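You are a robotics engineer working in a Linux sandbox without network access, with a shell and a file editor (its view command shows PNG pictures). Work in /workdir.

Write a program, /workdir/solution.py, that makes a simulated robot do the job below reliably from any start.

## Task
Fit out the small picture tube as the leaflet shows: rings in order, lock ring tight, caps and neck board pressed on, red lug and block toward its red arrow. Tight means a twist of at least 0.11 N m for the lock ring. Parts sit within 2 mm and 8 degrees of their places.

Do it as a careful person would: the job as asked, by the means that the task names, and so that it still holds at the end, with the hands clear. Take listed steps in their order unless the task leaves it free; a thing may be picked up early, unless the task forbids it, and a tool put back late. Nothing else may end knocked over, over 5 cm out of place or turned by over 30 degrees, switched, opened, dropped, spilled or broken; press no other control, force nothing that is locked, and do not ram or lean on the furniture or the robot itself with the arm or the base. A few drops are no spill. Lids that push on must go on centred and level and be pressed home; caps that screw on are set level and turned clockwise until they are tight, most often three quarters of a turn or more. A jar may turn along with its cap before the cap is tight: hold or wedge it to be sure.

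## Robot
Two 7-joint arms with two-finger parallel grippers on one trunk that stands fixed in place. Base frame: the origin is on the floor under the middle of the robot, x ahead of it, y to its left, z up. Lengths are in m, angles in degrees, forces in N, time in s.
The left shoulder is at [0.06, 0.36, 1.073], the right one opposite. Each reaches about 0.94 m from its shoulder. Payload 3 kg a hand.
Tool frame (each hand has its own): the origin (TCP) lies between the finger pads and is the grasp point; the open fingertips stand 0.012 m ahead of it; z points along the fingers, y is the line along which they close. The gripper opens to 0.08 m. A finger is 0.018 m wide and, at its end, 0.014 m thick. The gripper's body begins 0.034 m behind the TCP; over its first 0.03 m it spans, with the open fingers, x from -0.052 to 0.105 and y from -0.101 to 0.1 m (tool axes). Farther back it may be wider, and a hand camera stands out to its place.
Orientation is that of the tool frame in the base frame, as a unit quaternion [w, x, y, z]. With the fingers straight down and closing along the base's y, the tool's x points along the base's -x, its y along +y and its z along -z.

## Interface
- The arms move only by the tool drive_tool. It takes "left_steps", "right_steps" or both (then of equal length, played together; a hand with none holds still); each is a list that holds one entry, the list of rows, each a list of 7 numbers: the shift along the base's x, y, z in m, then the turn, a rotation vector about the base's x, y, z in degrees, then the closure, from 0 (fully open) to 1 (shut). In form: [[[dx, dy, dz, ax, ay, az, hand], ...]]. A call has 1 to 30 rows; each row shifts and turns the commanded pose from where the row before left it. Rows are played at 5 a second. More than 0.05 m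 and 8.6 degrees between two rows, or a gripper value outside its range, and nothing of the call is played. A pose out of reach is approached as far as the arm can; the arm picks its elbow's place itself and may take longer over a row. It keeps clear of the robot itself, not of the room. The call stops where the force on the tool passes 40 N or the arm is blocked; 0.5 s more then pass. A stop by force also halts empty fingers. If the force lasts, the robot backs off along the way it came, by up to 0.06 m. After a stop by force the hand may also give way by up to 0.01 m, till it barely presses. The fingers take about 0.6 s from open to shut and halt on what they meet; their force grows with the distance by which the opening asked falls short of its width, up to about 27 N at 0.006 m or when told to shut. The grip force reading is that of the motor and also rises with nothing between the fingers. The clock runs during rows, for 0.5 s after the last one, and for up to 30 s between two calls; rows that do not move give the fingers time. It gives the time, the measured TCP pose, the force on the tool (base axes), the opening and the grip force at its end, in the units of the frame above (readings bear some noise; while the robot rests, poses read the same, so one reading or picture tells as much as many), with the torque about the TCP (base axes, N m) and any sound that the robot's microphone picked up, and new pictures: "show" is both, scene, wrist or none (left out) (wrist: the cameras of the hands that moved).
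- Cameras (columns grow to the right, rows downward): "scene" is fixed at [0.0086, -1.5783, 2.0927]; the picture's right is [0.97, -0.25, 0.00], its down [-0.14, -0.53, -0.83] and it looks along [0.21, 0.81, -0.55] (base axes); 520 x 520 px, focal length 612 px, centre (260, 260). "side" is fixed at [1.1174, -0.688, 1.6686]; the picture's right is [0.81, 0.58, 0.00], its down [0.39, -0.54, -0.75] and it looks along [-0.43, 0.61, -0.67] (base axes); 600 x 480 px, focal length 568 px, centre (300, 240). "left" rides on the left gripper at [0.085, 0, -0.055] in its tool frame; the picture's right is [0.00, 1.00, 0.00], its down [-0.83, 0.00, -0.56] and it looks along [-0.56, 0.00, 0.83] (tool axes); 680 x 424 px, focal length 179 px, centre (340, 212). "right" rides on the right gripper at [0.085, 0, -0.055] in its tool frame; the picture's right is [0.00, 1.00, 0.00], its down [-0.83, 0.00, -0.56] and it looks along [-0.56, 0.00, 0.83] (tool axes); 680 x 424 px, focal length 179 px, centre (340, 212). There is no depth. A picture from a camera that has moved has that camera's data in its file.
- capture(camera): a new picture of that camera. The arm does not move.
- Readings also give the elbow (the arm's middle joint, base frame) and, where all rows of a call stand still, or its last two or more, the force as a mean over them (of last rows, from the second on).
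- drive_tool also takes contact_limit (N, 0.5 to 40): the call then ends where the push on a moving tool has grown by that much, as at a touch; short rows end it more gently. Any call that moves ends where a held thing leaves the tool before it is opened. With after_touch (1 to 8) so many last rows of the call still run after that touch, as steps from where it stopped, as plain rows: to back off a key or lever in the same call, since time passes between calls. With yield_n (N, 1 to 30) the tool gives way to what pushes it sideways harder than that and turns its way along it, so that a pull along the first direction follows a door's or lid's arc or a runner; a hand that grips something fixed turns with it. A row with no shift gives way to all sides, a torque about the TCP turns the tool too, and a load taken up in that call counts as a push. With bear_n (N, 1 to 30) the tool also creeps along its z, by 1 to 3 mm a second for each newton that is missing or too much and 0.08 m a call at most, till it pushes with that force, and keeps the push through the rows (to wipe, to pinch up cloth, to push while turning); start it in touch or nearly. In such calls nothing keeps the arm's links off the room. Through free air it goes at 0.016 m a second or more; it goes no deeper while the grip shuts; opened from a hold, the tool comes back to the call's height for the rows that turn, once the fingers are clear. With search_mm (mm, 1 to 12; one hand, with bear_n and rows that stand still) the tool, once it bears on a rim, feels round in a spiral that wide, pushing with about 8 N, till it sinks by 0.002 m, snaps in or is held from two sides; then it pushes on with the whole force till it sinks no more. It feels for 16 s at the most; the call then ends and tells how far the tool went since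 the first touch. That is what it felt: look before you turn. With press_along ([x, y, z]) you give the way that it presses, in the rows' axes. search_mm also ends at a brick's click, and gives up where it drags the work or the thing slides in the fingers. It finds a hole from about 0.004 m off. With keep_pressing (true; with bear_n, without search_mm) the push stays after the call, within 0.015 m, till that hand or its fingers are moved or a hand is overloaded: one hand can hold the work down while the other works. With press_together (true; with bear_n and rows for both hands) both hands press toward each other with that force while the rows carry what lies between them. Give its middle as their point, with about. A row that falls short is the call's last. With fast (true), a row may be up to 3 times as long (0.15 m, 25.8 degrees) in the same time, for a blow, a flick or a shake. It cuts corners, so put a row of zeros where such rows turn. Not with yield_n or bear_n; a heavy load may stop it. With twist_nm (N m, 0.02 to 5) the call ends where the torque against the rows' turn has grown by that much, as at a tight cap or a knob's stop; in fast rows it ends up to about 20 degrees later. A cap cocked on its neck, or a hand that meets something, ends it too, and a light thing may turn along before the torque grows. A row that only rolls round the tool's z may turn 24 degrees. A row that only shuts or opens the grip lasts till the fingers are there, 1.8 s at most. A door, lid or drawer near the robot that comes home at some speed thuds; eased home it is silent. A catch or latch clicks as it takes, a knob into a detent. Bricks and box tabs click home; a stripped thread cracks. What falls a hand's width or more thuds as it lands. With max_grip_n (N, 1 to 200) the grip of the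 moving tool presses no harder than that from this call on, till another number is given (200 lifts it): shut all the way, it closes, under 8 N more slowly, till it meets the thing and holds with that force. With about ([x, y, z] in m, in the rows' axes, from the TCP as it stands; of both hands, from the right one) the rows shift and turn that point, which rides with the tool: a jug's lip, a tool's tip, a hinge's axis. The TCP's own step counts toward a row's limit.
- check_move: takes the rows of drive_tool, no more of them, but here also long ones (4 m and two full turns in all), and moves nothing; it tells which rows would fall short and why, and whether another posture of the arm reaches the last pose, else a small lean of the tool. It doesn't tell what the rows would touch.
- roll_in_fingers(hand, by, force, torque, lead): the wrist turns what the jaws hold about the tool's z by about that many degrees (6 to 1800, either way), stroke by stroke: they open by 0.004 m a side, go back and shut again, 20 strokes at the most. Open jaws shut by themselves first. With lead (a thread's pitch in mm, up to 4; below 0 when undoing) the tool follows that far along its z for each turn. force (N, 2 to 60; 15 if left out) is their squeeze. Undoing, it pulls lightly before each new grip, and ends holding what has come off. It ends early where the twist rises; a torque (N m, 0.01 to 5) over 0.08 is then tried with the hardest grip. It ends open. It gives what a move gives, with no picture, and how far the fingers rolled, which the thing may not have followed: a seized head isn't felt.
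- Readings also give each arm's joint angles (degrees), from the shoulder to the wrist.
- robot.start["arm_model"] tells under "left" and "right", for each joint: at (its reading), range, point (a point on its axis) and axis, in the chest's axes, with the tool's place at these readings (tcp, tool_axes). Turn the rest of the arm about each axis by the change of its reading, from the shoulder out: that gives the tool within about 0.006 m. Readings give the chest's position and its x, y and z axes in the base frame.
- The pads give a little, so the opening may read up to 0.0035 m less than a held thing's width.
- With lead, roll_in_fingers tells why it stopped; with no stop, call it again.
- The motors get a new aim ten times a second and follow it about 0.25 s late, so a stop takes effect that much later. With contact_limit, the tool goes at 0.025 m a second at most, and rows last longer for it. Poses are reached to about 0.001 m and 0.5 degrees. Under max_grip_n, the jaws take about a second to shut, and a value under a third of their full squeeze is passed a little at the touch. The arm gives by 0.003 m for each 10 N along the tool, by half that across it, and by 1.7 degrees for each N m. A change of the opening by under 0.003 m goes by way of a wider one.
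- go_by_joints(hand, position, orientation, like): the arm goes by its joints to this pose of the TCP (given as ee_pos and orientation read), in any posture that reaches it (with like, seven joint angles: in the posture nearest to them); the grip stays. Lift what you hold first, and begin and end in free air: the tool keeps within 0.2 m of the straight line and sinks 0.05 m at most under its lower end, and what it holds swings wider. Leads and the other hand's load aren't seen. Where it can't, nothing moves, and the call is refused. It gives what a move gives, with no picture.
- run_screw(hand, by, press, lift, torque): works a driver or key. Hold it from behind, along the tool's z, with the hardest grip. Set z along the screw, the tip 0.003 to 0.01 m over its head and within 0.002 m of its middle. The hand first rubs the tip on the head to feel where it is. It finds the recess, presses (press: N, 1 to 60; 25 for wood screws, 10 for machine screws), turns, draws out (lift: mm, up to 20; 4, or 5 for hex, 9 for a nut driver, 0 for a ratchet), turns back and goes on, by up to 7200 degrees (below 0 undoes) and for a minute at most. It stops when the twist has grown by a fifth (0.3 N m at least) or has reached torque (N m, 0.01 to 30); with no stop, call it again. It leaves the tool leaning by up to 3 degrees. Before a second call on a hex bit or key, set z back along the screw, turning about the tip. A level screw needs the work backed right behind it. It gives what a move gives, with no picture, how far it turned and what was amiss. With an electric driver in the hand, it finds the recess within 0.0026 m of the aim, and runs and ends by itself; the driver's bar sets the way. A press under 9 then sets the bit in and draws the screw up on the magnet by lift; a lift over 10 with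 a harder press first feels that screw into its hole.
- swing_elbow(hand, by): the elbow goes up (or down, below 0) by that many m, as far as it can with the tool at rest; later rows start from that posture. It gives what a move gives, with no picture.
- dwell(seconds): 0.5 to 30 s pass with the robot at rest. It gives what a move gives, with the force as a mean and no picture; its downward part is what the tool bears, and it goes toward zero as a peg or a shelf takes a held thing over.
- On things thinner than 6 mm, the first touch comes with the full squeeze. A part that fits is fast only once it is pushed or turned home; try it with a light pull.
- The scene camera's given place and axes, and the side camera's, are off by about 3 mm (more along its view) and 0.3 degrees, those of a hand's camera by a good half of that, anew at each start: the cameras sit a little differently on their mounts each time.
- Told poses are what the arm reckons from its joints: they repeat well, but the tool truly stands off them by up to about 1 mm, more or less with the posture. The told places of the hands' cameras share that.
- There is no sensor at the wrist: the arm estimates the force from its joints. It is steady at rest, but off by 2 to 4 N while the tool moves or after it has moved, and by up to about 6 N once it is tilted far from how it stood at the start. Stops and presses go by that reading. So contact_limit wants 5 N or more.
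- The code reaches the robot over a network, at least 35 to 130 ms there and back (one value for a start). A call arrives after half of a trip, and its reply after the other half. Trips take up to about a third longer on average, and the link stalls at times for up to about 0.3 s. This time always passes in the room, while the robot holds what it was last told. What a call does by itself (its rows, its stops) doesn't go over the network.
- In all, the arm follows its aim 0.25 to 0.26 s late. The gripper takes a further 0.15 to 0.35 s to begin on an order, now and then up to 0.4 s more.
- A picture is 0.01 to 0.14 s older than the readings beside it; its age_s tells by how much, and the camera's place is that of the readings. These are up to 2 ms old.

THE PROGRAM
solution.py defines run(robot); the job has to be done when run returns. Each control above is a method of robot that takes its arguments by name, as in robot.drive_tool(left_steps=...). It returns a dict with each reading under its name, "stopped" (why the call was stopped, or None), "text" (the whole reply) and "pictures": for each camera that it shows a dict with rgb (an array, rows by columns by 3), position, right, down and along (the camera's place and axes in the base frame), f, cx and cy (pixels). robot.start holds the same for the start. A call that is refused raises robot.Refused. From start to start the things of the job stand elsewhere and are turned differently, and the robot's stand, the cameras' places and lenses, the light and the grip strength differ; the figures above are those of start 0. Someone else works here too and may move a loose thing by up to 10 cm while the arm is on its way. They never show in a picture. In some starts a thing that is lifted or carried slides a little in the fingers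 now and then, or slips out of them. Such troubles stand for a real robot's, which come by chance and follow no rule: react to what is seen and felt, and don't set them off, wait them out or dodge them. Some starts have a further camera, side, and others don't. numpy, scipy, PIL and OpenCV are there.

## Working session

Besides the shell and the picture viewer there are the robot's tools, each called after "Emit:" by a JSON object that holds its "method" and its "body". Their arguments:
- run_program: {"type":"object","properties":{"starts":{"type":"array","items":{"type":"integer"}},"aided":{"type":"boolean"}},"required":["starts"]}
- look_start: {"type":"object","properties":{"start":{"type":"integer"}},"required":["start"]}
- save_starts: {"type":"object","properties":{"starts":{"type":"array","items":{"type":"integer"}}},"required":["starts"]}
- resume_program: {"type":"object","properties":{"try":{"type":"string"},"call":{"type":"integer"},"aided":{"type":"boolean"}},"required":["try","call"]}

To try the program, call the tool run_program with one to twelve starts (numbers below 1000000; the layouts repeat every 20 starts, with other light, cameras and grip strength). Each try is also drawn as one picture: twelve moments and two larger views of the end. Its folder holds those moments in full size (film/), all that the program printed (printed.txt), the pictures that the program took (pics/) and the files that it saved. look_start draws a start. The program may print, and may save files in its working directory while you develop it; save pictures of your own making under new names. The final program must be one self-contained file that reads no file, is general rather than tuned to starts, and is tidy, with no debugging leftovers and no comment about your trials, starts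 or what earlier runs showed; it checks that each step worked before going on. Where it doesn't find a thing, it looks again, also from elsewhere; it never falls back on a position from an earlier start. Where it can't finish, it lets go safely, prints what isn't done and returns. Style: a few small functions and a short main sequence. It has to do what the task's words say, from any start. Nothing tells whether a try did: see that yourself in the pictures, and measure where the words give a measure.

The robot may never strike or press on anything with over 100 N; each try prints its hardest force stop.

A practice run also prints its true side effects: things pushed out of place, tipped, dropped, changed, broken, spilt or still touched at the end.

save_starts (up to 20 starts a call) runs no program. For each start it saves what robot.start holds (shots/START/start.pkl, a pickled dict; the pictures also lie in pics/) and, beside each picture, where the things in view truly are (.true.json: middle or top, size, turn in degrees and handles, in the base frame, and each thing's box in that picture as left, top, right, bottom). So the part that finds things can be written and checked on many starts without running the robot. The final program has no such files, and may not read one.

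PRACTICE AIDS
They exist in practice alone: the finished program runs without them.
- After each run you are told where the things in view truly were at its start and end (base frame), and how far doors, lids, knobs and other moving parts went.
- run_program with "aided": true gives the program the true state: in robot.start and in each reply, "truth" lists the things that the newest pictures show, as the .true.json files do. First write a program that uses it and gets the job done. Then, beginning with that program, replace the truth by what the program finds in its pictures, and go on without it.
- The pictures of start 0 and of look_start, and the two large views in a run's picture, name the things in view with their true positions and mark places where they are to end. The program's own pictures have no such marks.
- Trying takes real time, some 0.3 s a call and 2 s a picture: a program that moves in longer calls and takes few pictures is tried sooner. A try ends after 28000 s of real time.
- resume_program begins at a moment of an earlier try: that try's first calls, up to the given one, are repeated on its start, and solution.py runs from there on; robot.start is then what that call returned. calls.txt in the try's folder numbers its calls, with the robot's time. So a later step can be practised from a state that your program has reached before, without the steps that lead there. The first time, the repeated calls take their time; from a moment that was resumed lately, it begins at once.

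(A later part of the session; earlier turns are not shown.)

View /workdir/tmp/s150.png

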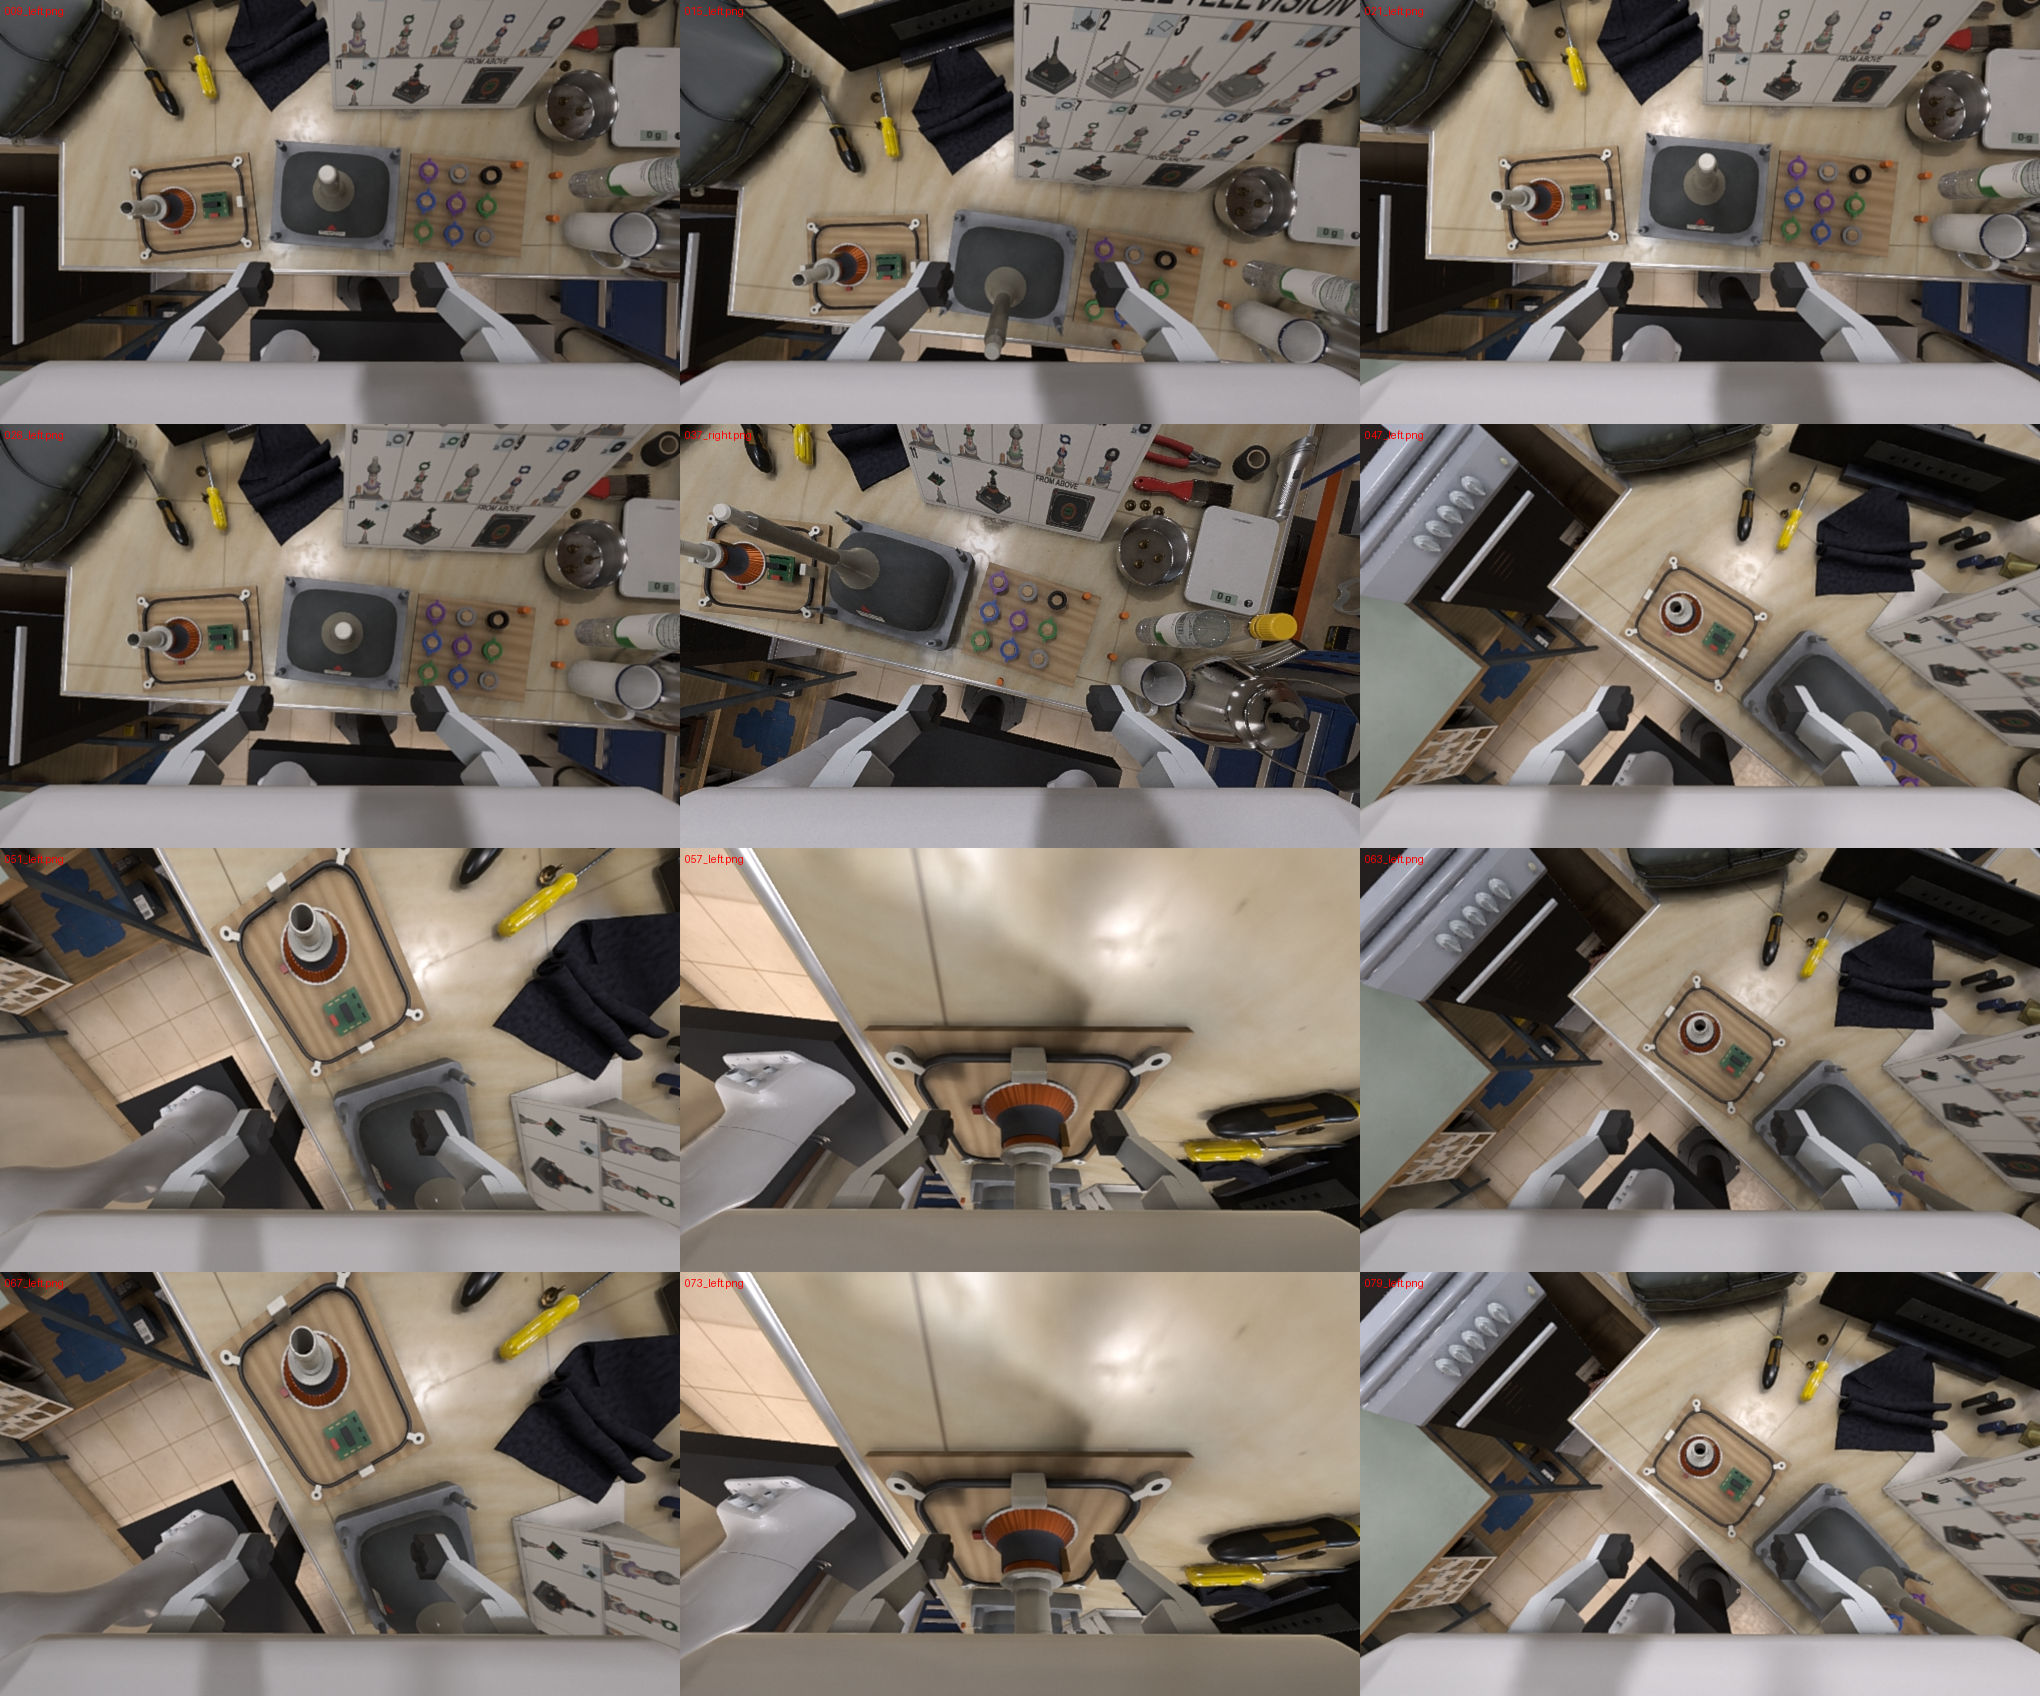

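View /workdir/tmp/s170.png

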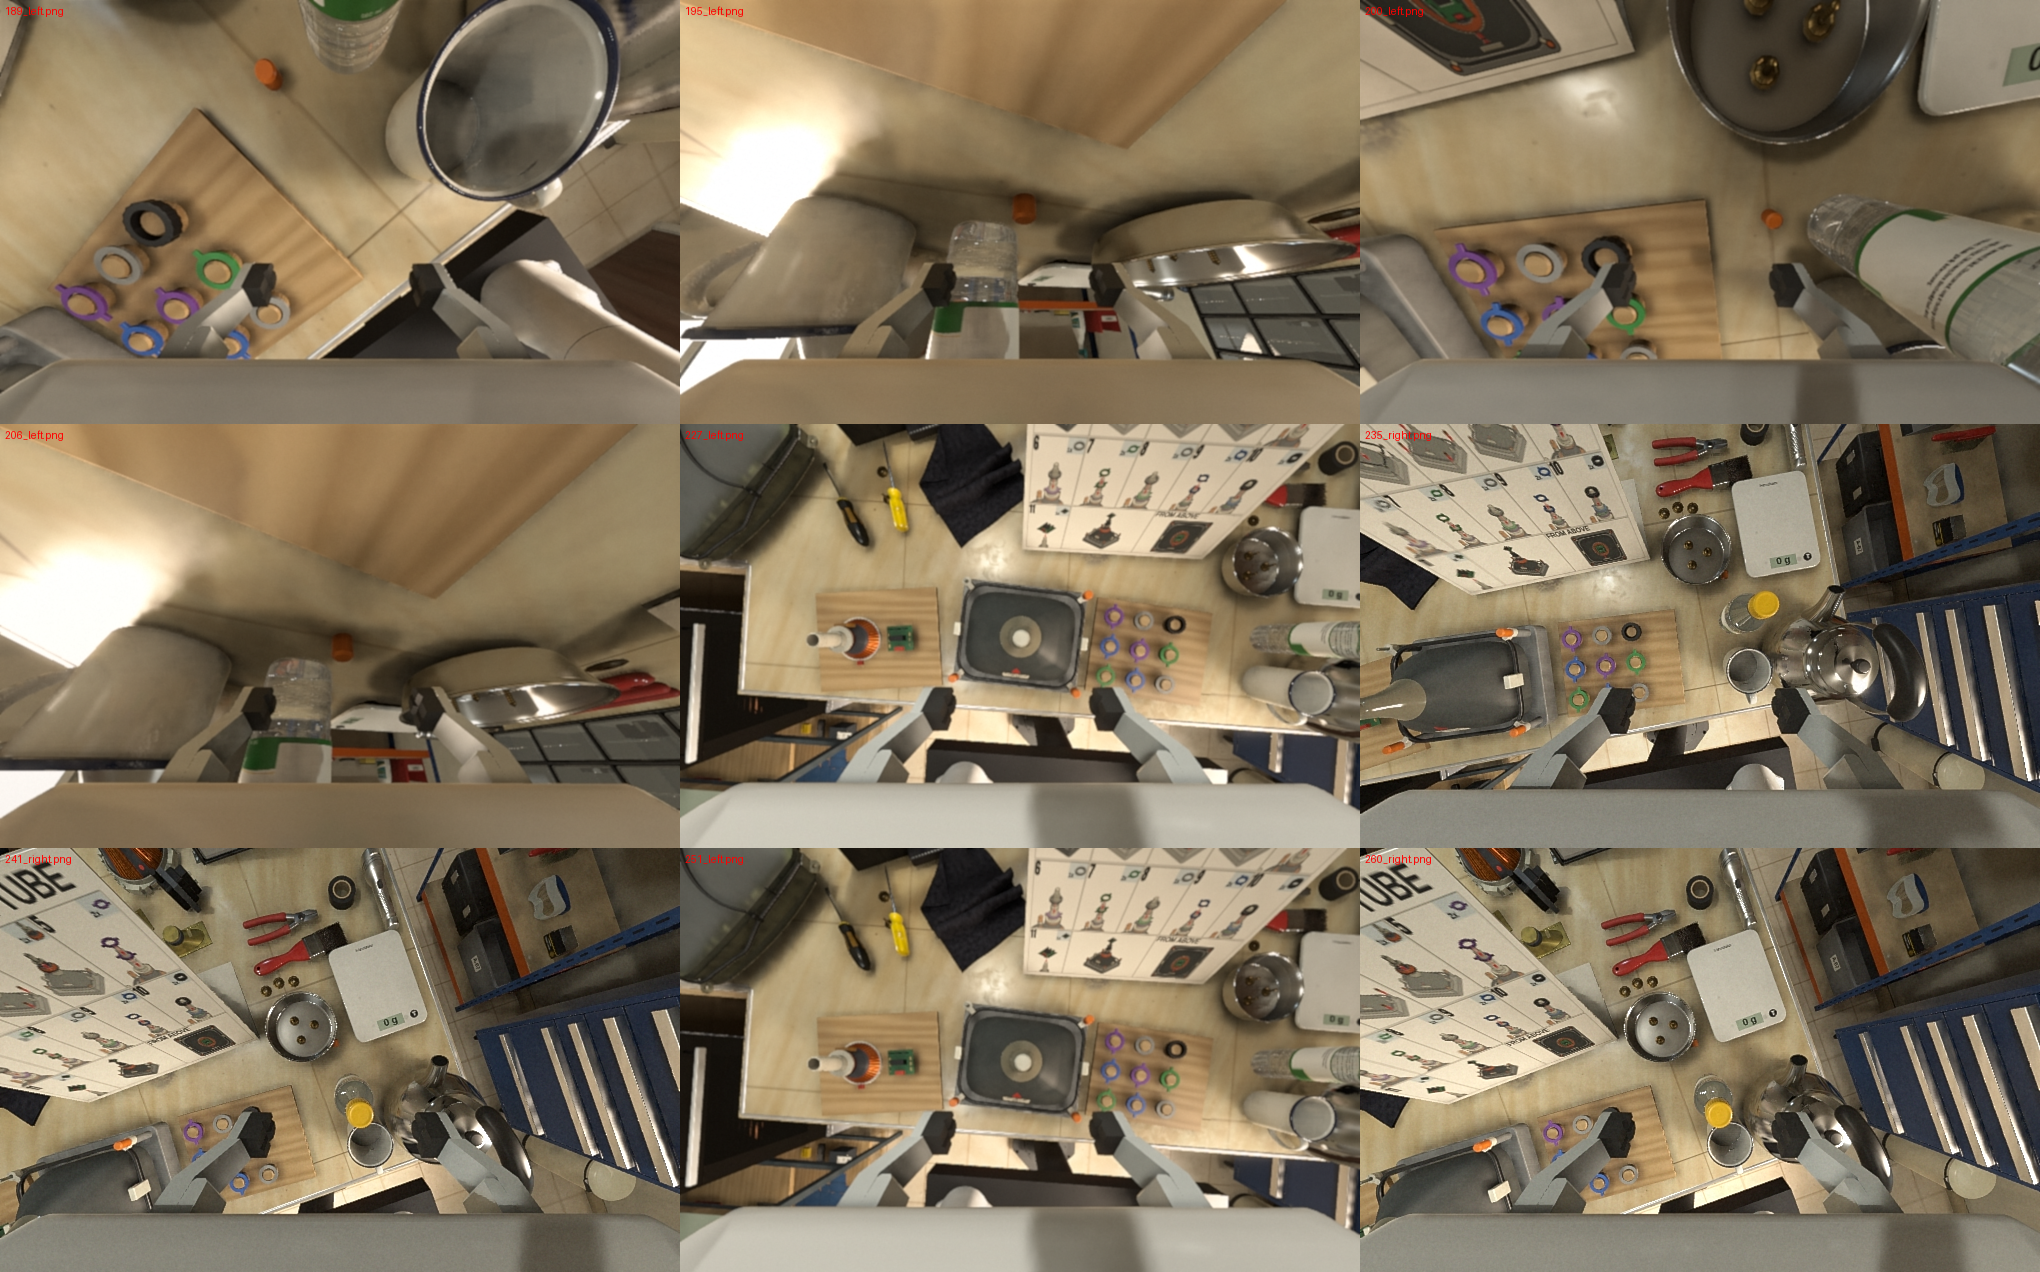

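```bash
cd /workdir; sed -n 50,95p runs/037_start150/calls.txt | cut -c1-260; echo; sed -n 192,222p runs/037_start170/calls.txt | cut -c1-260; cat src/f_job.py
```

```text
50 70.0 s drive_tool
51 71.5 s drive_tool
52 72.5 s dwell
53 72.6 s capture
54 75.0 s drive_tool
55 76.0 s dwell
56 76.1 s capture
57 77.2 s drive_tool
58 79.0 s drive_tool
59 80.7 s drive_tool
60 81.8 s dwell
61 81.8 s capture
62 83.9 s drive_tool
63 86.5 s drive_tool
64 87.2 s drive_tool
65 88.3 s dwell
66 88.4 s capture
67 90.8 s drive_tool
68 91.9 s dwell
69 91.9 s capture
70 93.0 s drive_tool
71 94.8 s drive_tool
72 96.6 s drive_tool
73 97.6 s dwell
74 97.7 s capture
75 99.6 s drive_tool
76 102.2 s drive_tool
77 102.9 s drive_tool
78 104.1 s dwell
79 104.3 s capture
80 106.3 s drive_tool
81 107.4 s dwell
82 107.5 s capture
83 108.5 s drive_tool
84 110.3 s drive_tool
85 112.1 s drive_tool
86 113.1 s dwell
87 113.2 s capture
88 115.1 s drive_tool
89 117.7 s drive_tool
90 118.4 s drive_tool
91 119.5 s dwell
92 119.6 s capture
93 121.8 s drive_tool
94 122.8 s dwell
95 122.9 s capture

192 334.5 s dwell
193 334.6 s capture
194 335.5 s drive_tool
195 337.9 s drive_tool
196 338.6 s drive_tool
197 340.0 s drive_tool
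198 343.6 s drive_tool
199 344.4 s drive_tool
200 345.4 s dwell
201 345.5 s capture
202 348.3 s drive_tool
203 349.4 s drive_tool
204 350.2 s drive_tool
205 351.3 s dwell
206 351.3 s capture
207 352.4 s drive_tool
208 353.4 s drive_tool
209 354.2 s drive_tool
210 356.3 s drive_tool
211 357.1 s drive_tool
212 357.9 s drive_tool
213 361.0 s drive_tool
214 362.5 s drive_tool
215 363.6 s dwell
216 363.7 s capture
217 366.4 s drive_tool
218 368.7 s drive_tool
219 369.5 s drive_tool
220 370.3 s drive_tool
221 372.5 s drive_tool
222 373.2 s drive_tool


# ---------------------------------------------------------------- finding and carrying parts

class Job:
    """The hands, the part that is being carried and what is known of the things on the table."""

    def __init__(self, robot):
        self.hands = [Hand(robot, "left"), Hand(robot, "right")]
        self.tube, self.tray, self.board_place, self.parts, self.surroundings = None, None, None, [], []
        self.way, self.last_way, self.mishaps = None, None, []
        self.lug, self.free_thread = 0, FREE_THREAD

    def loose(self, kind):
        return [part for part in self.parts if part.kind == kind and not part.fitted]

    def rings(self, fitted=False):
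        return [part for part in self.parts if part.kind in RINGS and part.fitted == fitted]

    def things(self, without=None):
        """What the hands have to keep clear of."""
        left_out = [without, *self.rings(fitted=True)]
        return [thing for thing in self.parts + self.surroundings if thing not in left_out]

    def pegs(self):
        return [thing for thing in self.surroundings if thing.kind == "peg"]

    def bare_strip(self):
        """Places on the part of the rings' tray that has no pegs."""
        places = placed(lattice(np.linspace(-0.07, 0.05, 5), [-0.13], [0]), self.tray.pose)
        return [np.r_[place[:2], BOARD, 0, 0] for place in places]

    def other(self, hand):
        return self.hands[hand is self.hands[0]]

    def on_tube(self, height, place=(0, 0, 0)):
        return np.array([*placed(place, self.tube.pose)[0, :2], height, self.tube.pose[3], 0])

    def move_tube(self, pose):
        for part in self.parts:
            if part.fitted:
                part.pose = combined(pose, seen_from(self.tube.pose, part.pose))
        self.tube.pose = pose


class Thing:
    """Something on the table."""

    def __init__(self, kind, pose=(0, 0, 0, 0, 0)):
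        self.kind, self.pose, self.fitted, self.disturbed = kind, np.array(pose, float), False, False


def with_camera_at(place, yaw, pitch):
    pose = np.array([0, 0, 0, yaw, pitch], float)
    return moved(pose, place - on_tool(CAMERA, pose)[0])


def overlook(job, place, hand=None):
    """A view straight down on the place, from above everything."""
    hand = hand or min(job.hands, key=lambda hand: np.linalg.norm(hand.shoulder[:2] - place[:2]))
    job.other(hand).park()
    hand.closure = 0
    hand.travel(with_camera_at((*place[:2], 1.32), heading(place[:2] - hand.shoulder[:2]) + 180 + 20 * hand.side, -34))
    return hand.look()


def find(job, parts, near, radius):
    """Gives the parts their rough poses; what isn't near the expected place is looked for all over the table."""
    lookouts = [(near[:2] + shift, near[:2], radius) for shift in ((-0.04, 0), (-0.12, 0.1), (-0.12, -0.1))]
    lookouts += [(place, place + (0.1, 0), 0.25) for place in lattice((0.5, 0.68), (0.15, -0.15, 0.45))]
    missing = list(parts)
    for place, middle, reach in lookouts:
        view = overlook(job, place)
        for part in list(missing):
            pose = spot_part(view, part.kind, middle, reach, [other for other in job.parts if other not in missing])
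            if pose is not None:
                part.pose = pose
                missing.remove(part)
        if not missing:
            return
    raise Trouble("not found: " + ", ".join(part.kind for part in missing))


def measure_tube(job):
    """Takes the tube's exact pose from right above its neck, and gives that view."""
    probe = Thing("tube", job.tube.pose)
    for _ in range(3):
        view, rough = overlook(job, probe.pose), probe.pose
        pose, _ = search(colour_score([view], LOOKS["tube"][0]), rough, (0.024, 0.024, 0, 12, 0), (0.004, 0.004, 1, 4, 1))
        probe.pose, score = search(edge_score([view], EDGES["tube"]), pose, (0.006, 0.006, 0, 6, 0), (0.001, 0.001, 1, 1, 1))
        debug_fit("tube", "tube", probe.pose, score)  #dbg
        if score < 0.26:
            probe.pose = spot_part(view, "tube", rough, 0.15, [])
            if probe.pose is None:
                break
            probe.pose[3] = rough[3] + wrap(probe.pose[3] - rough[3], 180)
        elif np.linalg.norm((probe.pose - rough)[:2]) < 0.012:
            job.move_tube(probe.pose)
            return view
    raise Trouble("the tube's pose is unclear")


def find_tube(job):
    """Takes the better match of a near and a far view; the red arrow tells the tube's two sides apart."""
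    job.tube = Thing("tube")
    job.parts = [job.tube]
    guesses = [best_spot(overlook(job, place), "tube", place + (0.05, 0), 0.2, []) for place in lattice((0.52, 0.68), [0.2])]
    log("guesses", guesses)  #dbg
    find(job, [job.tube], max(guesses, key=lambda fit: fit[1])[0], 0.1)
    view = measure_tube(job)
    job.tube.pose, score = max((best_yaw([view], ARROW, moved(job.tube.pose, yaw=turn), 0) for turn in HALF_TURN),
                               key=lambda fit: fit[1])
    log("arrow", score)  #dbg
    if score < 0.1:
        raise Trouble("the red arrow isn't to be seen")


def survey(job):
    """Finds the tube and all the parts; beyond them the hands keep away, for unknown things stand there."""
    find_tube(job)
    for kinds, side in ((RING_ORDER + ["cap"] * 4, -0.28), (["yoke", "coil", "board"], 0.3)):
        job.parts += map(Thing, kinds)
        find(job, job.parts[-len(kinds):], job.tube.pose[:2] + (0, side), 0.3)
    job.board_place, rings = job.loose("board")[0].pose, np.array([ring.pose for ring in job.rings()])
    rows = [wrap(heading(one - other), 90) for one, other in itertools.combinations(rings, 2) if apart(one, other) < 0.08]
    job.tray = Thing("tray", (*np.median(rings[:, :2], 0), BOARD - 0.005, np.median(rows), 0))
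    right = min(rings[:, 1].min() - 0.19, *(cap.pose[1] - 0.035 for cap in job.loose("cap")))
    job.surroundings = [Thing("table", (0, 0, TABLE - 0.005, 0, 0)), job.tray, *(Thing("peg", ring) for ring in rings),
                        Thing("clutter", (0, right, TABLE, 0, 0)), Thing("leaflet", (rings[:, 0].max() + 0.1, 0, TABLE, 0, 0))]
    log("tray", job.tray.pose)  #dbg


def approach(job, hand, pose):
    """Takes the empty hand to the pose: straight if that is near and clear, else over the top."""
    change = hand.unwound(pose) - hand.aim
    crowd = crowding(*arm_balls(hand, between(hand.aim, hand.aim + change, 0.02, 5), 0.08), job.things())
    near = np.linalg.norm(change[:2]) < 0.2 and abs(change[3]) < 100
    (hand.go if near and crowd.max() < max(crowd[0], crowd[-1]) + 0.1 else hand.travel)(pose)


def look_from(job, way, places):
    """A view of the way's part from the easiest of the places."""
    hand, grasp = way.hand, grasp_pose(way)
    job.other(hand).park()
    hand.closure = 0
    poses = np.array([with_camera_at(place, grasp[3] + turn, pitch) for place in places
                      for turn in range(-180, 180, 30) for pitch in (-18, -36)])
    sight, toward = way.part.pose[:3] - on_tool(CAMERA, poses)[:, 0], on_tool(TOWARD_FINGERS, poses)[:, 0] - poses[:, :3]
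    hidden = (sight * toward).sum(1) > 0
    cost = effort(job, hand, poses, 0.08) + 20 * hidden + abs(hand.roll(poses) - hand.roll(grasp)) / 200
    approach(job, hand, poses[cost.argmin()])
    return hand.look()


def look_round(job, way):
    return [look_from(job, way, [place]) for place in circle(0.06, way.part.pose[2] + 0.15, 3, *way.part.pose[:2])]


def grasp_pose(way):
    return combined(stance(way.part, way.turn), way.hold)


def on_peg(ring):
    return abs(ring.pose[2] - RING_REST) < 0.005 and not ring.pose[4]


def on_strip(job, cap):
    return min(apart(cap.pose, place) for place in job.bare_strip()) < 0.025


def face_mouth(job, way):
    """Turns a lying cap's yaw toward its mouth."""
    cap, ends = way.part, []
    for turn in HALF_TURN:
        pose = moved(level(cap.pose), yaw=turn)
        view = look_from(job, way, placed(lattice([0.1], (-0.03, 0.03), [0.17]), pose))
        ends.append(hollowness(view, pose))
    log("mouth", ends)  #dbg
    cap.pose[3] += 180 * (ends[1] > ends[0])


def inspect_ring(job, way, views, score):
    """Completes a ring's pose: one that may be off its peg is looked at from all round, and the tabs nearby are found."""
    ring = way.part
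    ring.disturbed |= score < 0.3 or not on_peg(ring) or min(apart(peg.pose, ring.pose) for peg in job.pegs()) > 0.008
    if ring.disturbed:
        views = look_round(job, way)
        ring.pose, score = fit_stray(views, ring.kind, ring.pose)
    if on_peg(ring):
        ring.pose[2] = RING_REST
    for other in job.rings() if ring.disturbed else [ring]:
        if other.kind in HUES and not other.pose[4] and apart(other.pose, ring.pose) < 0.07:
            other.pose, _ = best_yaw(views, [(other.kind, TABS, TABS[:, [1, 0, 2]])], other.pose, 90)
    return score


VIEWPOINTS = {"coil": circle(0.05, 0.3, 6), "yoke": circle(0.05, 0.25, 6), "cap": lattice((-0.03, 0.03), (-0.08, 0.08), [0.17])}


def examine(job, way):
    """Looks at the part from above and from just over the grasp, and tells whether it is there; a retry asks a little less."""
    hand, part, grasp = way.hand, way.part, grasp_pose(way)
    places = placed(VIEWPOINTS.get(part.kind, circle(0.05, 0.19, 6)), np.r_[part.pose[:3], grasp[3], 0])
    views = [look_from(job, way, places)]
    rough = spot_part(views[0], part.kind, part.pose, 0.025, [other for other in job.parts if other is not part])
    if rough is None:
        return False
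    approach(job, hand, moved(grasp, up=0.04))
    views.append(hand.look())
    yaw = rough[3] if part.kind in ("coil", "board") else part.pose[3]
    part.pose, score = refine(views, part.kind, np.array([*rough[:3], yaw, 0]))
    if part.kind in RINGS:
        score = inspect_ring(job, way, views, score)
    if part.kind == "cap" and 0.008 < min(apart(peg.pose, part.pose) for peg in job.pegs()) < 0.04:
        part.pose, score = fit_wedged(views + look_round(job, way), part.pose)
    return score > {"cap": 0.35, "coil": 0.15}.get(part.kind, 0.2) * 0.96 ** len(job.mishaps)


def lies_as_before(part, before):
    """Writes the part's pose in the form that is nearest to the earlier one, and tells whether the two agree."""
    is_round = part.kind in ("cap", "grey", "black") and part.pose[4] in (0, 180)
    turn = wrap(part.pose[3] - before[3], 1 if is_round else 360 if part.kind in ("yoke", "board") else 180)
    leaning = part.kind in RINGS and part.pose[4] != 0
    if leaning:
        part.pose[4] *= np.cos(np.radians(part.pose[3] - before[3] - turn))
    part.pose[3] = before[3] + turn
    return np.all(abs(part.pose - before) < (0.015, 0.015, 0.005 if part.kind in RINGS else 0.009, 30 if leaning else 15, 10))


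def settle_on_way(job, choose):
    """The way that choose gives, once its part has been seen to lie as that way assumes."""
    for _ in range(6):
        way = choose()
        part, before = way.part, way.part.pose
        log("way", part.kind, way.grip, way.hand.name, "%.1f" % way.cost, grasp_pose(way), combined(way.target, way.hold))  #dbg
        if way.cost > MOST_EFFORT:
            find(job, [part], part.pose, 0.13)
            raise Trouble("no hand gets at the part safely")
        if not examine(job, way):
            find(job, [part], part.pose, 0.13)
        elif not lies_as_before(part, before):
            if part.kind == "cap" and part.pose[4] == 90 and on_strip(job, part):
                face_mouth(job, way)
        elif effort(job, way.hand, grasp_pose(way)[None], way.width + FINGER_ROOM, part)[0] < 1.5 * way.taking + 1:
            return way
    raise Trouble("the part doesn't stay where it was seen")


def take(job, choose):
    return pick_up(job, settle_on_way(job, choose))


def pick_up(job, way):
    """Grips and lifts the way's part, from just over it."""
    hand, grasp = way.hand, grasp_pose(way)
    hand.closure = 1 - (way.width + FINGER_ROOM) / 0.08
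    hand.settle(moved(grasp, up=0.028))
    way.part.disturbed = True
    if hand.feel(grasp) and hand.feel(grasp) and hand.pose[2] > grasp[2] + 0.005:
        raise Trouble("the fingers came down on something")
    hand.grip(0, force=6 if way.grip and way.part.kind in RINGS else 200)
    job.way = job.last_way = way
    log("took", hand.pose - hand.unwound(grasp), hand.read("finger_gap"))  #dbg
    check_grip(way)
    hand.drive(between(hand.aim, moved(hand.aim, up=0.025), 0.01))
    return way


def check_grip(way):
    if way.part.kind == "fallen board": log("gap", way.hand.read("finger_gap"))  #dbg
    if not min(way.width - 0.006, 0.036) < way.hand.read("finger_gap") < way.width + 0.003:
        raise Trouble("the part isn't in the fingers as it should be")


def carry(way, pose):
    """Takes the held part over the top, till the tool is at the pose."""
    way.hand.travel(pose, way.hold[2] + 0.012)
    check_grip(way)


def release(job, fitted=True):
    """Opens the fingers round the carried part, which stays at its target, and lifts them off it."""
    way, job.way = job.way, None
    way.hand.grip(way.width + FINGER_ROOM)
    way.part.pose, way.part.fitted = way.target, fitted
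    way.hand.go(moved(way.hand.aim, up=0.025))


def set_down(job, pose):
    """Sets the carried part down loose, with the tool at the pose."""
    way = job.way
    if apart(way.hand.aim, pose) > 0.04 or abs(wrap(way.hand.aim[3] - pose[3])) > 20:
        carry(way, moved(pose, up=0.025))
    way.hand.settle(moved(pose, up=0.025))
    if way.hand.feel(pose):
        way.hand.feel(pose)
    release(job, fitted=False)


def let_go(job):
    """Sets a part that is still in the fingers back where it came from, and frees both hands."""
    way = job.way
    if way and way.hand.holds():
        way.target = way.part.pose
        set_down(job, grasp_pose(way))
    job.way = None
    for hand in job.hands:
        hand.grip(min(hand.read("finger_gap") + FINGER_ROOM, 0.08))
        hand.park()


def start_afresh(job):
    """Frees the hands, and sees where the tube is and where a part that has left the fingers lies."""
    way = job.way
    for ring in job.rings():
        ring.disturbed |= any(apart(hand.pose, ring.pose) < 0.15 for hand in job.hands)
    lost_at = way.hand.pose if way and not way.hand.holds() else None
    if lost_at is not None and way.part.kind in RINGS and apart(lost_at, job.tube.pose) < 0.012:
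        release(job)
        lost_at = None
    let_go(job)
    if job.surroundings:
        measure_tube(job)
    if lost_at is not None:
        if way.part.kind == "board":
            way.part.kind = "fallen board"
        find(job, [way.part], lost_at, 0.15)
```

```bash
cd /workdir; sed -n 1,200p src/g_steps.py; cat src/e_plan.py
```

```text
# ---------------------------------------------------------------- the steps

def sight_neck(job, view):
    """Corrects the tube's place by where the view shows the top of its neck and, once it is on, the yoke's rim."""
    cues, edges = (NECK_TOP_CUES, NECK_RIM) if job.loose("yoke") else (YOKE_RIM_CUES, NECK_RIM + YOKE_RIM)
    pose, match = search(colour_score([view], cues), job.tube.pose, (0.01, 0.01, 0, 0, 0), (0.002, 0.002, 1, 1, 1))
    pose, score = search(edge_score([view], edges), pose, (0.002, 0.002, 0, 0, 0), (0.001, 0.001, 1, 1, 1))
    debug_fit("neck %s %.2f" % ((pose - job.tube.pose)[:2], match), "tube", pose, score)  #dbg
    if match + score < 0.4:
        raise Trouble("the neck isn't where it was")
    job.move_tube(pose)


def look_past(way, target, distance):
    """A view with the held part that far short of the target, so that the camera sees past it."""
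    hand, pose = way.hand, backed(combined(target, way.hold), distance)
    if np.linalg.norm((pose - hand.aim)[:2]) > distance + 0.015:
        carry(way, pose)
    hand.go(np.r_[hand.aim[:2], pose[2:]], pose)
    return hand.look()


def snap_on(way, rise, force):
    """Lowers the held part from that far over its target, presses it home, and tells whether it snapped."""
    hand, seat = way.hand, combined(way.target, way.hold)
    hand.settle(moved(seat, up=rise))
    hand.feel(seat, 5)
    log("down", hand.pose - hand.unwound(seat), hand.read("ft_force"))  #dbg
    snapped = "snap" in hand.reply["text"] or hand.press(force)
    log("pressed", snapped, hand.pose - hand.unwound(seat), hand.read("ft_force"))  #dbg
    return snapped


def sight_held(way, view, span, least):
    """Corrects the hold by how the view shows the part in the fingers, within span of it."""
    tool, turn = way.hand.pose, way.hold * (0, 0, 0, 1, 0)
    hold = seen_from(turn, way.hold)
    edges = [(inner - hold[:3], outer - hold[:3]) for inner, outer in EDGES[way.part.kind]]
    handle, score = search(edge_score([view], edges), level(tool), span, (0.001, 0.001, 0.001, 1, 0.5))
    log("in hand", way.part.kind, handle - level(tool), "%.2f" % score)  #dbg
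    if score < least:
        raise Trouble(f"the {way.part.kind} hangs askew")
    way.hold = combined(turn, seen_from(np.r_[placed(-hold[:3], handle)[0], handle[3:]], tool))


def hardest_post(job):
    return max(min(effort(job, hand, combined(all_round(job.on_tube(CAP_SEAT, post), 7.5), hold), 0.028).min()
                   for hand in job.hands for _, hold in GRIPS["cap"][0]) for post in POSTS)


def draw_nearer(job, way):
    """Slides the tube a little toward the robot, by the seated coil's handle, if that brings a far post within reach."""
    way.part.pose, way.part.fitted = way.target, True
    there, shift, before = job.tube.pose, -0.035 * turned(way.target)[:, 0], hardest_post(job)
    if before < 3 or shift[0] > -0.025:
        return
    job.move_tube(moved(there, shift))
    loose = np.array([part.pose[:3] for part in job.parts if not part.fitted and part is not job.tube])
    log("nearer", before, hardest_post(job), crowding(loose, 0.01, [job.tube]))  #dbg
    if hardest_post(job) + crowding(loose, 0.01, [job.tube]) < before - 2:
        way.target = way.part.pose
        way.hand.drive(between(way.hand.aim, moved(way.hand.aim, shift), 0.004))
    else:
        job.move_tube(there)


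def check_coil(job, coil):
    view = measure_tube(job)
    pose, score = search(edge_score([view], EDGES["coil"]), coil.pose, (0.006, 0.006, 0, 3, 6), (0.001, 0.001, 1, 1, 1))
    log("coil seated", pose - coil.pose, "%.2f" % score)  #dbg
    if score < 0.07 or np.any(abs(pose - coil.pose) > (0.004, 0.004, 0, 2, 2.5)):
        coil.fitted = False
        raise Trouble("the coil doesn't sit on all four posts")


def fit_coil(job):
    if job.loose("coil"):
        way = take(job, lambda: plan(job, job.loose("coil")[0], all_round(job.on_tube(COIL_SEAT), 180)))
        hand = way.hand
        carry(way, moved(combined(way.target, way.hold), up=0.06))
        sight_held(way, hand.look(), (0.004, 0.004, 0.006, 1, 12), 0.1)
        seat = combined(way.target, way.hold)
        hand.settle(moved(seat, up=0.026))
        if not hand.lower(seat[2] - 0.001, 0.005):
            raise Trouble("the coil doesn't go over the pins")
        log("coil down", hand.pose - hand.unwound(seat), hand.read("ft_force"))  #dbg
        draw_nearer(job, way)
        release(job)
    check_coil(job, job.last_way.part)


def sight_pin(view, target):
    """The target pose, moved onto the dark pin that the view shows in the coil's pale eyelet."""
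    expected = np.r_[target[:3], heading(view.place - target[:3]), 0]
    edges, light = edge_score([view], PIN_EDGES), np.log(view.rgb.mean(2) + 7)

    def score(poses):
        eyelet, pin = (np.median(view.read(light, placed(points, poses)), 1) for points in (EYELET_TOP, PIN_SHAFT))
        return edges(poses) + 0.1 * np.nan_to_num(np.tanh(3 * (eyelet - pin))) - 2000 * ((poses - expected) ** 2).sum(1)
    pose, best = search(score, expected, (0.005, 0.005, 0, 0, 0), (0.001, 0.001, 1, 1, 1))
    log("pin", (pose - target)[:2], "%.2f" % best)  #dbg
    if best < 0.22:
        raise Trouble("the post isn't where it was")
    return np.r_[pose[:3], target[3:]]


def easiest_places(job, cap, hands, holds):
    """The free poses on the tray's bare strip that the holds get at most easily, and their cost."""
    poses = np.vstack([all_round(place) for place in job.bare_strip()])
    costs = np.min([effort(job, hand, combined(poses, hold), 0.028, cap) for hand in hands for hold in holds], 0)
    costs += [50 * any(apart(pose, part.pose) < 0.035 for part in job.parts if part is not cap) for pose in poses]
    return poses[costs < costs.min() + 0.2], costs.min()


def tipped_hold(way):
    return hold_at(0.0125, 20 if way.hold[4] < 0 else -45, inset=TIPS)


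def plan_lying(job, cap):
    """A way to stand a cap up, or first to lay it on the tray's bare strip so that this is easy."""
    poses, cost = easiest_places(job, cap, job.hands, [hold for _, hold in GRIPS["cap to tip"][0]])
    if cap.pose[4] == LEANING:
        return plan(job, cap, poses, "leaning cap")
    ways = ways_to(job, cap, level(cap.pose)[None], "cap to tip")
    for way in ways:
        way.cost += easiest_places(job, cap, [way.hand], [tipped_hold(way)])[1]
    way = easiest(ways)
    return way if on_strip(job, cap) and way.cost < 3 * cost + 3.5 else plan(job, cap, poses, "cap to move")


def next_cap(job):
    """The next move of a cap: one that lies is stood up, and one that no hand can take to a post goes onto a peg."""
    caps = job.loose("cap")
    for cap in caps:
        if cap.pose[4]:
            return plan_lying(job, cap)
    posts = [job.on_tube(CAP_SEAT, post) for post in POSTS]
    posts = [post for post in posts if all(np.linalg.norm((post - part.pose)[:3]) > 0.03 for part in job.parts)]
    ways = [[plan(job, cap, all_round(post, 7.5)) for post in posts] for cap in caps]
    pairings = [[row[k] for row, k in zip(ways, order)] for order in itertools.permutations(range(len(posts)))]
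    way = easiest(min(pairings, key=lambda pairs: sum(way.cost for way in pairs)))
    if way.cost > 6 and way.part.pose[2] < PEG_TOP:
        middle = min(job.pegs(), key=lambda peg: max(apart(peg.pose, hand.shoulder) for hand in job.hands))
        return plan(job, way.part, all_round(np.r_[middle.pose[:2], PEG_TOP, 0, 0]))
    return way


def stand_up(job, way):
    """Tips the held cap most of a quarter turn and lets it go; one that lay settles on its mouth."""
    hold, lean = tipped_hold(way), way.part.pose[4] - 90
    poses, _ = easiest_places(job, way.part, [way.hand], [hold])
    way.target = min(poses, key=lambda pose: abs(way.hand.roll(combined(pose, hold)) - way.hand.roll(way.hand.aim)))
    carry(way, moved(combined(way.target, hold), up=0.025))
    set_down(job, combined(way.target, hold))
    way.part.pose = way.target + (0, 0, 0, way.hold[3], lean)


def fit_cap(job):
    for _ in range(10):
        way = take(job, lambda: next_cap(job))
        if way.grip == "cap to tip":
            stand_up(job, way)
        elif way.target[2] != CAP_SEAT:
            set_down(job, combined(way.target, way.hold))
        else:
            for _ in range(2):
                way.target = sight_pin(look_past(way, moved(way.target, up=0.035), PEEK), way.target)
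                if snap_on(way, 0.018, 24):
                    return release(job)
            break
    raise Trouble("the cap didn't snap on")


def fit_yoke(job):
    if job.loose("yoke"):
        over = NECK_TOP + 0.03
        way = take(job, lambda: plan(job, job.loose("yoke")[0], job.on_tube(YOKE_SEAT)[None], lead_in=(0.072, over - YOKE_SEAT)))
        view, gripped_at = look_past(way, job.on_tube(over), 0.072), way.hold[2]
        sight_held(way, view, (0, 0, 0.028, 0, 0), 0.2)
        sight_neck(job, view)
        way.target = job.on_tube(YOKE_SEAT)
        way.hand.settle(combined(job.on_tube(over), way.hold))
        if not way.hand.lower(YOKE_SEAT + gripped_at - 0.003, 0.008 + 1.5 * max(way.hold[2] - gripped_at, 0)):
            raise Trouble("the yoke doesn't go down the neck")
        log("yoke down", way.hand.pose - way.hand.unwound(combined(way.target, way.hold)), way.hand.read("ft_force"))  #dbg
        release(job)
    sight_lug(job)


def ways_for_ring(job, ring, height):
    """Ways to bring a ring to the neck or, if it is off its peg, back onto a free one first."""
    if on_peg(ring):
        return [plan(job, ring, all_round(job.on_tube(height)), lead_in=(0, OVER_NECK - height))]
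    others = [other.pose for other in job.rings() if other is not ring]
    free = [peg.pose for peg in job.pegs() if all(apart(other, peg.pose) > 0.03 for other in others)]
    peg = min(free, key=lambda peg: apart(peg, ring.pose), default=None)
    if peg is None:
        raise Trouble("no peg is free")


# ---------------------------------------------------------------- planning

SOLIDS = {  # upright blocks: x, y, half length, half width, corner radius, height
    "tube": [(0, 0, 0.137, 0.113, 0, 0.030), (0, 0, 0.08, 0.056, 0.03, 0.068), (0, 0, 0.05, 0.03, 0.04, 0.088),
             (0, 0, 0, 0, 0.06, 0.110), (0, 0, 0, 0, 0.035, 0.135), (0, 0, 0, 0, 0.011, 0.262),
             *[(x, y, 0, 0, 0.008, 0.080) for x, y, _ in POSTS]],
    "coil": [block for s in (-1, 1) for block in ((0.119 * s, 0, 0.006, 0.012, 0, 0.026),
                                                  (0.118 * s, 0, 0, 0.094, 0.004, 0.008),
                                                  (0, 0.094 * s, 0.118, 0, 0.004, 0.008))],
    "yoke": [(0, 0, 0, 0, 0.05, 0.025), (0, 0, 0, 0, 0.03, 0.058), (0, 0, 0, 0, 0.014, 0.095)],
    "board": [(0, 0, 0.028, 0.028, 0, 0.017), (0, 0, 0.015, 0.006, 0, 0.029)],
    "fallen board": [(0, 0, 0.028, 0.028, 0, 0.02)],
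    "cap": [(0, 0, 0, 0, 0.009, 0.017)],
    "peg": [(0, 0, 0, 0, 0.013, 0.004), (0, 0, 0, 0, 0.017, 0)],
    **{colour: [(0, 0, 0, 0, 0.021, 0.005)] + [(0, 0, 0.029, 0.003, 0, 0.005)] * (colour in HUES) for colour in RINGS},
    "tray": [(-0.007, -0.036, 0.110, 0.134, 0, 0)],
    "table": [(0, 0, 2, 2, 0, 0)],
    "leaflet": [(1 + 0.65 * z, 0, 1, 2, 0, z + 0.06) for z in np.arange(0, 0.25, 0.04)],
    "clutter": [(0, -1, 2, 1, 0, 0.06), (0, -1, 2, 1, 0, 0.2)],
}
PEEK, FINGER_ROOM, MOST_EFFORT = 0.012, 0.012, 20


def crowding(centres, radii, things):
    """A cost of sets of balls that grows as they come near the things, and more slowly where those are only suspected."""
    total = 0
    for thing in things:
        local, cost = np.float32((centres - thing.pose[:3]) @ turned(level(thing.pose))), 0
        for x, y, half_x, half_y, corner, height in SOLIDS[thing.kind]:
            beside = np.hypot(*(np.maximum(abs(local[..., axis] - middle) - half, 0)
                                for axis, middle, half in ((0, x, half_x), (1, y, half_y)))) - corner
            distance = np.hypot(np.maximum(beside, 0), np.maximum(local[..., 2] - height, 0)) - radii
            cost = cost + (np.maximum(1 - distance / 0.01, 0) ** 3).sum(-1)
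        total = total + (0.6 * np.sqrt(cost) if thing.kind == "clutter" else 0.03 * cost if thing.kind == "leaflet" else cost)
    return total


def arm_balls(hand, poses, gap):
    """Centres and radii of balls that fill the hand and the forearm at poses, wherever the arm puts its elbow."""
    balls, slope = hand_balls(gap), 1.87 - 2.3 * hand.stretch(poses)
    forearms = [hand.forearm(poses, slope, swivel + 0.04 * hand.side) for swivel in (-0.17, 0, 0.17)]
    return np.concatenate([on_tool(balls[:, :3] * (1, hand.side, 1), poses), *forearms], 1), np.r_[balls[:, 3], [0.06] * 12]


def effort(job, hand, poses, gap, without=None, lead_in=(0, 0)):
    """A cost of coming down to poses: 1 or less is easy. Poses like those at which a step went wrong cost more."""
    descent = [poses, backed(poses, PEEK, 0.035), *(hand.in_reach(moved(poses, up=up)) for up in (0.08, 0.16))]
    cost = np.max([crowding(*arm_balls(hand, stage, gap), job.things(without)) for stage in descent], 0)
    for mishap in job.mishaps:
        cost = cost + 4 * np.exp(-((wrap(poses - mishap) / (0.06, 0.06, 0.06, 30, 15)) ** 2).sum(1))
    return cost + np.maximum(hand.strain(poses), hand.strain(backed(poses, *lead_in)))


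def hold_at(height, pitch, yaw=0, inset=(0, 0, 0), x=0):
    """The hold that has the part's point (x, 0, height) at inset in the tool frame."""
    pose = np.array([0, 0, 0, yaw, pitch], float)
    return moved(pose, np.array([x, 0, height]) - on_tool(inset, pose)[0])


ALL_ROUND, HALF_TURN, LEANS = range(0, 360, 15), (0, 180), (-25, -15, 0, 15, 25)
PAST_TABS = lattice(HALF_TURN, np.arange(-45, 50, 7.5)).sum(1)
TIPS, VERY_TIPS = (-0.002, 0, 0.008), (0, 0, 0.012)
STRAY_HOLDS = [(0, hold_at(-0.002, 0, inset=VERY_TIPS)), (1, hold_at(-0.002, -35, inset=(-0.009, 0, 0.012)))]
GRIPS = {  # holds with a cost each, turns of the part that change nothing, width between the fingers
    "coil": ([(0, hold_at(0.022, 10, x=-0.119)), (1, hold_at(0.022, 0, x=-0.119))], HALF_TURN, 0.024),
    "cap": ([(abs(pitch + 30) / 200, hold_at(0.012, pitch, inset=TIPS)) for pitch in (-44, -37, -30, -15, 0, 15, 26)],
            ALL_ROUND, 0.016),
    "cap to tip": ([(0, hold_at(0.009, -45, 180, TIPS)), (0.5, hold_at(0.009, 20, 0, TIPS))], [0], 0.016),
    "cap to move": ([(100 * abs(x), hold_at(0.009, pitch, yaw, TIPS, x))
                     for pitch in (-40, -20, 0, 20) for yaw in HALF_TURN for x in (-0.004, 0, 0.004)]
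                    + [(0.5, hold_at(0.0095, 0, yaw, VERY_TIPS)) for yaw in (90, 270)], [0], 0.016),
    "leaning cap": ([(-8, hold_at(0.0105, 0, yaw, VERY_TIPS)) for yaw in HALF_TURN], [0], 0.016),  # may touch its ring
    "stray ring": (STRAY_HOLDS, PAST_TABS, 0.042),
    "stray ring by its tabs": ([(cost + 1, hold) for cost, hold in STRAY_HOLDS], PAST_TABS + 90, 0.056),
    "yoke": ([(0, hold_at(0.080, -45, yaw)) for yaw in ALL_ROUND], [0], 0.028),
    "board": ([(abs(pitch) / 100, hold_at(0.032, pitch, yaw)) for yaw in (90, 270) for pitch in LEANS], [0], 0.030),
    "board by its edges": ([(1.5 + abs(pitch) / 100, hold_at(0.020, pitch, yaw)) for yaw in HALF_TURN for pitch in LEANS],
                           [0], 0.056),
    "fallen board": ([(0, hold_at(0.004, pitch)) for pitch in (-35, 15)], HALF_TURN, 0.056),
    "board by its socket": ([(0, hold_at(0.0135, -25, inset=(0, 0, 0.006), x=-0.001))], range(0, 360, 90), 0.028),
    **{colour: ([(0, hold_at(0.0015, -40, inset=TIPS))], PAST_TABS, 0.042) for colour in RINGS},
    "black": ([(0, hold_at(0.008, -45, inset=(-0.004, 0, 0.008)))], ALL_ROUND, 0.043),
}


def stance(part, turn):
    """The pose that holds on the part refer to; those on a cap don't lean with it."""
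    lean = 0 if part.kind == "cap" else part.pose[4] * np.cos(np.radians(turn))
    return np.array([*part.pose[:3], part.pose[3] + turn, lean])


def ways_to(job, part, targets, grip=None, lead_in=(0, 0)):
    """Ways to carry a part to one of the target poses, which it nears from lead_in: so far back and up."""
    holds, turns, width = GRIPS[grip or part.kind]
    turns = HALF_TURN if part.kind != "cap" and part.pose[4] else turns
    sources, gap = np.array([stance(part, turn) for turn in turns]), width + FINGER_ROOM
    ways = []
    for hand, (cost, hold) in itertools.product(job.hands, holds):
        taking = effort(job, hand, combined(sources, hold), gap, part)
        putting = effort(job, hand, combined(targets, hold), gap, part, lead_in)
        ways.append(SimpleNamespace(cost=cost + taking.min() + putting.min(), taking=taking.min(),
                                    part=part, hand=hand, grip=grip, hold=hold, width=width,
                                    turn=turns[taking.argmin()], target=targets[putting.argmin()]))
    return ways


def easiest(ways):
    return min(ways, key=lambda way: way.cost)


def plan(*task, **how):
    return easiest(ways_to(*task, **how))


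def plan_tightening(job):
    """A stroke of one hand round the neck, and a stop: a pose of the other hand in the way of the yoke's lug."""
    rings = all_round(job.on_tube(LOCK_GRIP), 10)
    swings = np.repeat(np.arange(0, 310, 10), 3)
    stops = np.array([combined(moved(job.on_tube(LUG_TOP), yaw=job.lug + 62 - swing),
                               hold_at(0, pitch, inset=(-0.009, 0, 0.012), x=-0.047))
                      for swing, pitch in zip(swings, itertools.cycle((40, 50, 60)))])
    ways = []
    for hand, pitch in itertools.product(job.hands, (-45, 45)):
        hold, helper = hold_at(0, pitch, inset=(0.004 * np.sign(pitch), 0, 0.008)), job.other(hand)
        poses = combined(rings, hold)
        (centres, radii), (others, sizes) = arm_balls(hand, poses, 0.055), arm_balls(helper, stops, 0)
        room = np.array([(np.linalg.norm(balls[:, None] - others[:, None], axis=-1) - radii[:, None] - sizes).min((1, 2))
                         for balls in centres])
        cost = (effort(job, hand, poses, 0.055)[:, None] + effort(job, helper, stops, 0) + swings / 400
                + np.maximum(3 - room / 0.015, 0) ** 3)
        for first, steps in itertools.product(range(len(rings)), range(3, 11)):
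            total = cost[np.arange(first - steps, first + 1)].max(0) + 10 / steps
            ways.append(SimpleNamespace(cost=total.min(), hand=hand, hold=hold, target=rings[first], sweep=10 * steps,
                                        stop=stops[total.argmin()], swing=swings[total.argmin()]))
    return easiest(ways)
```

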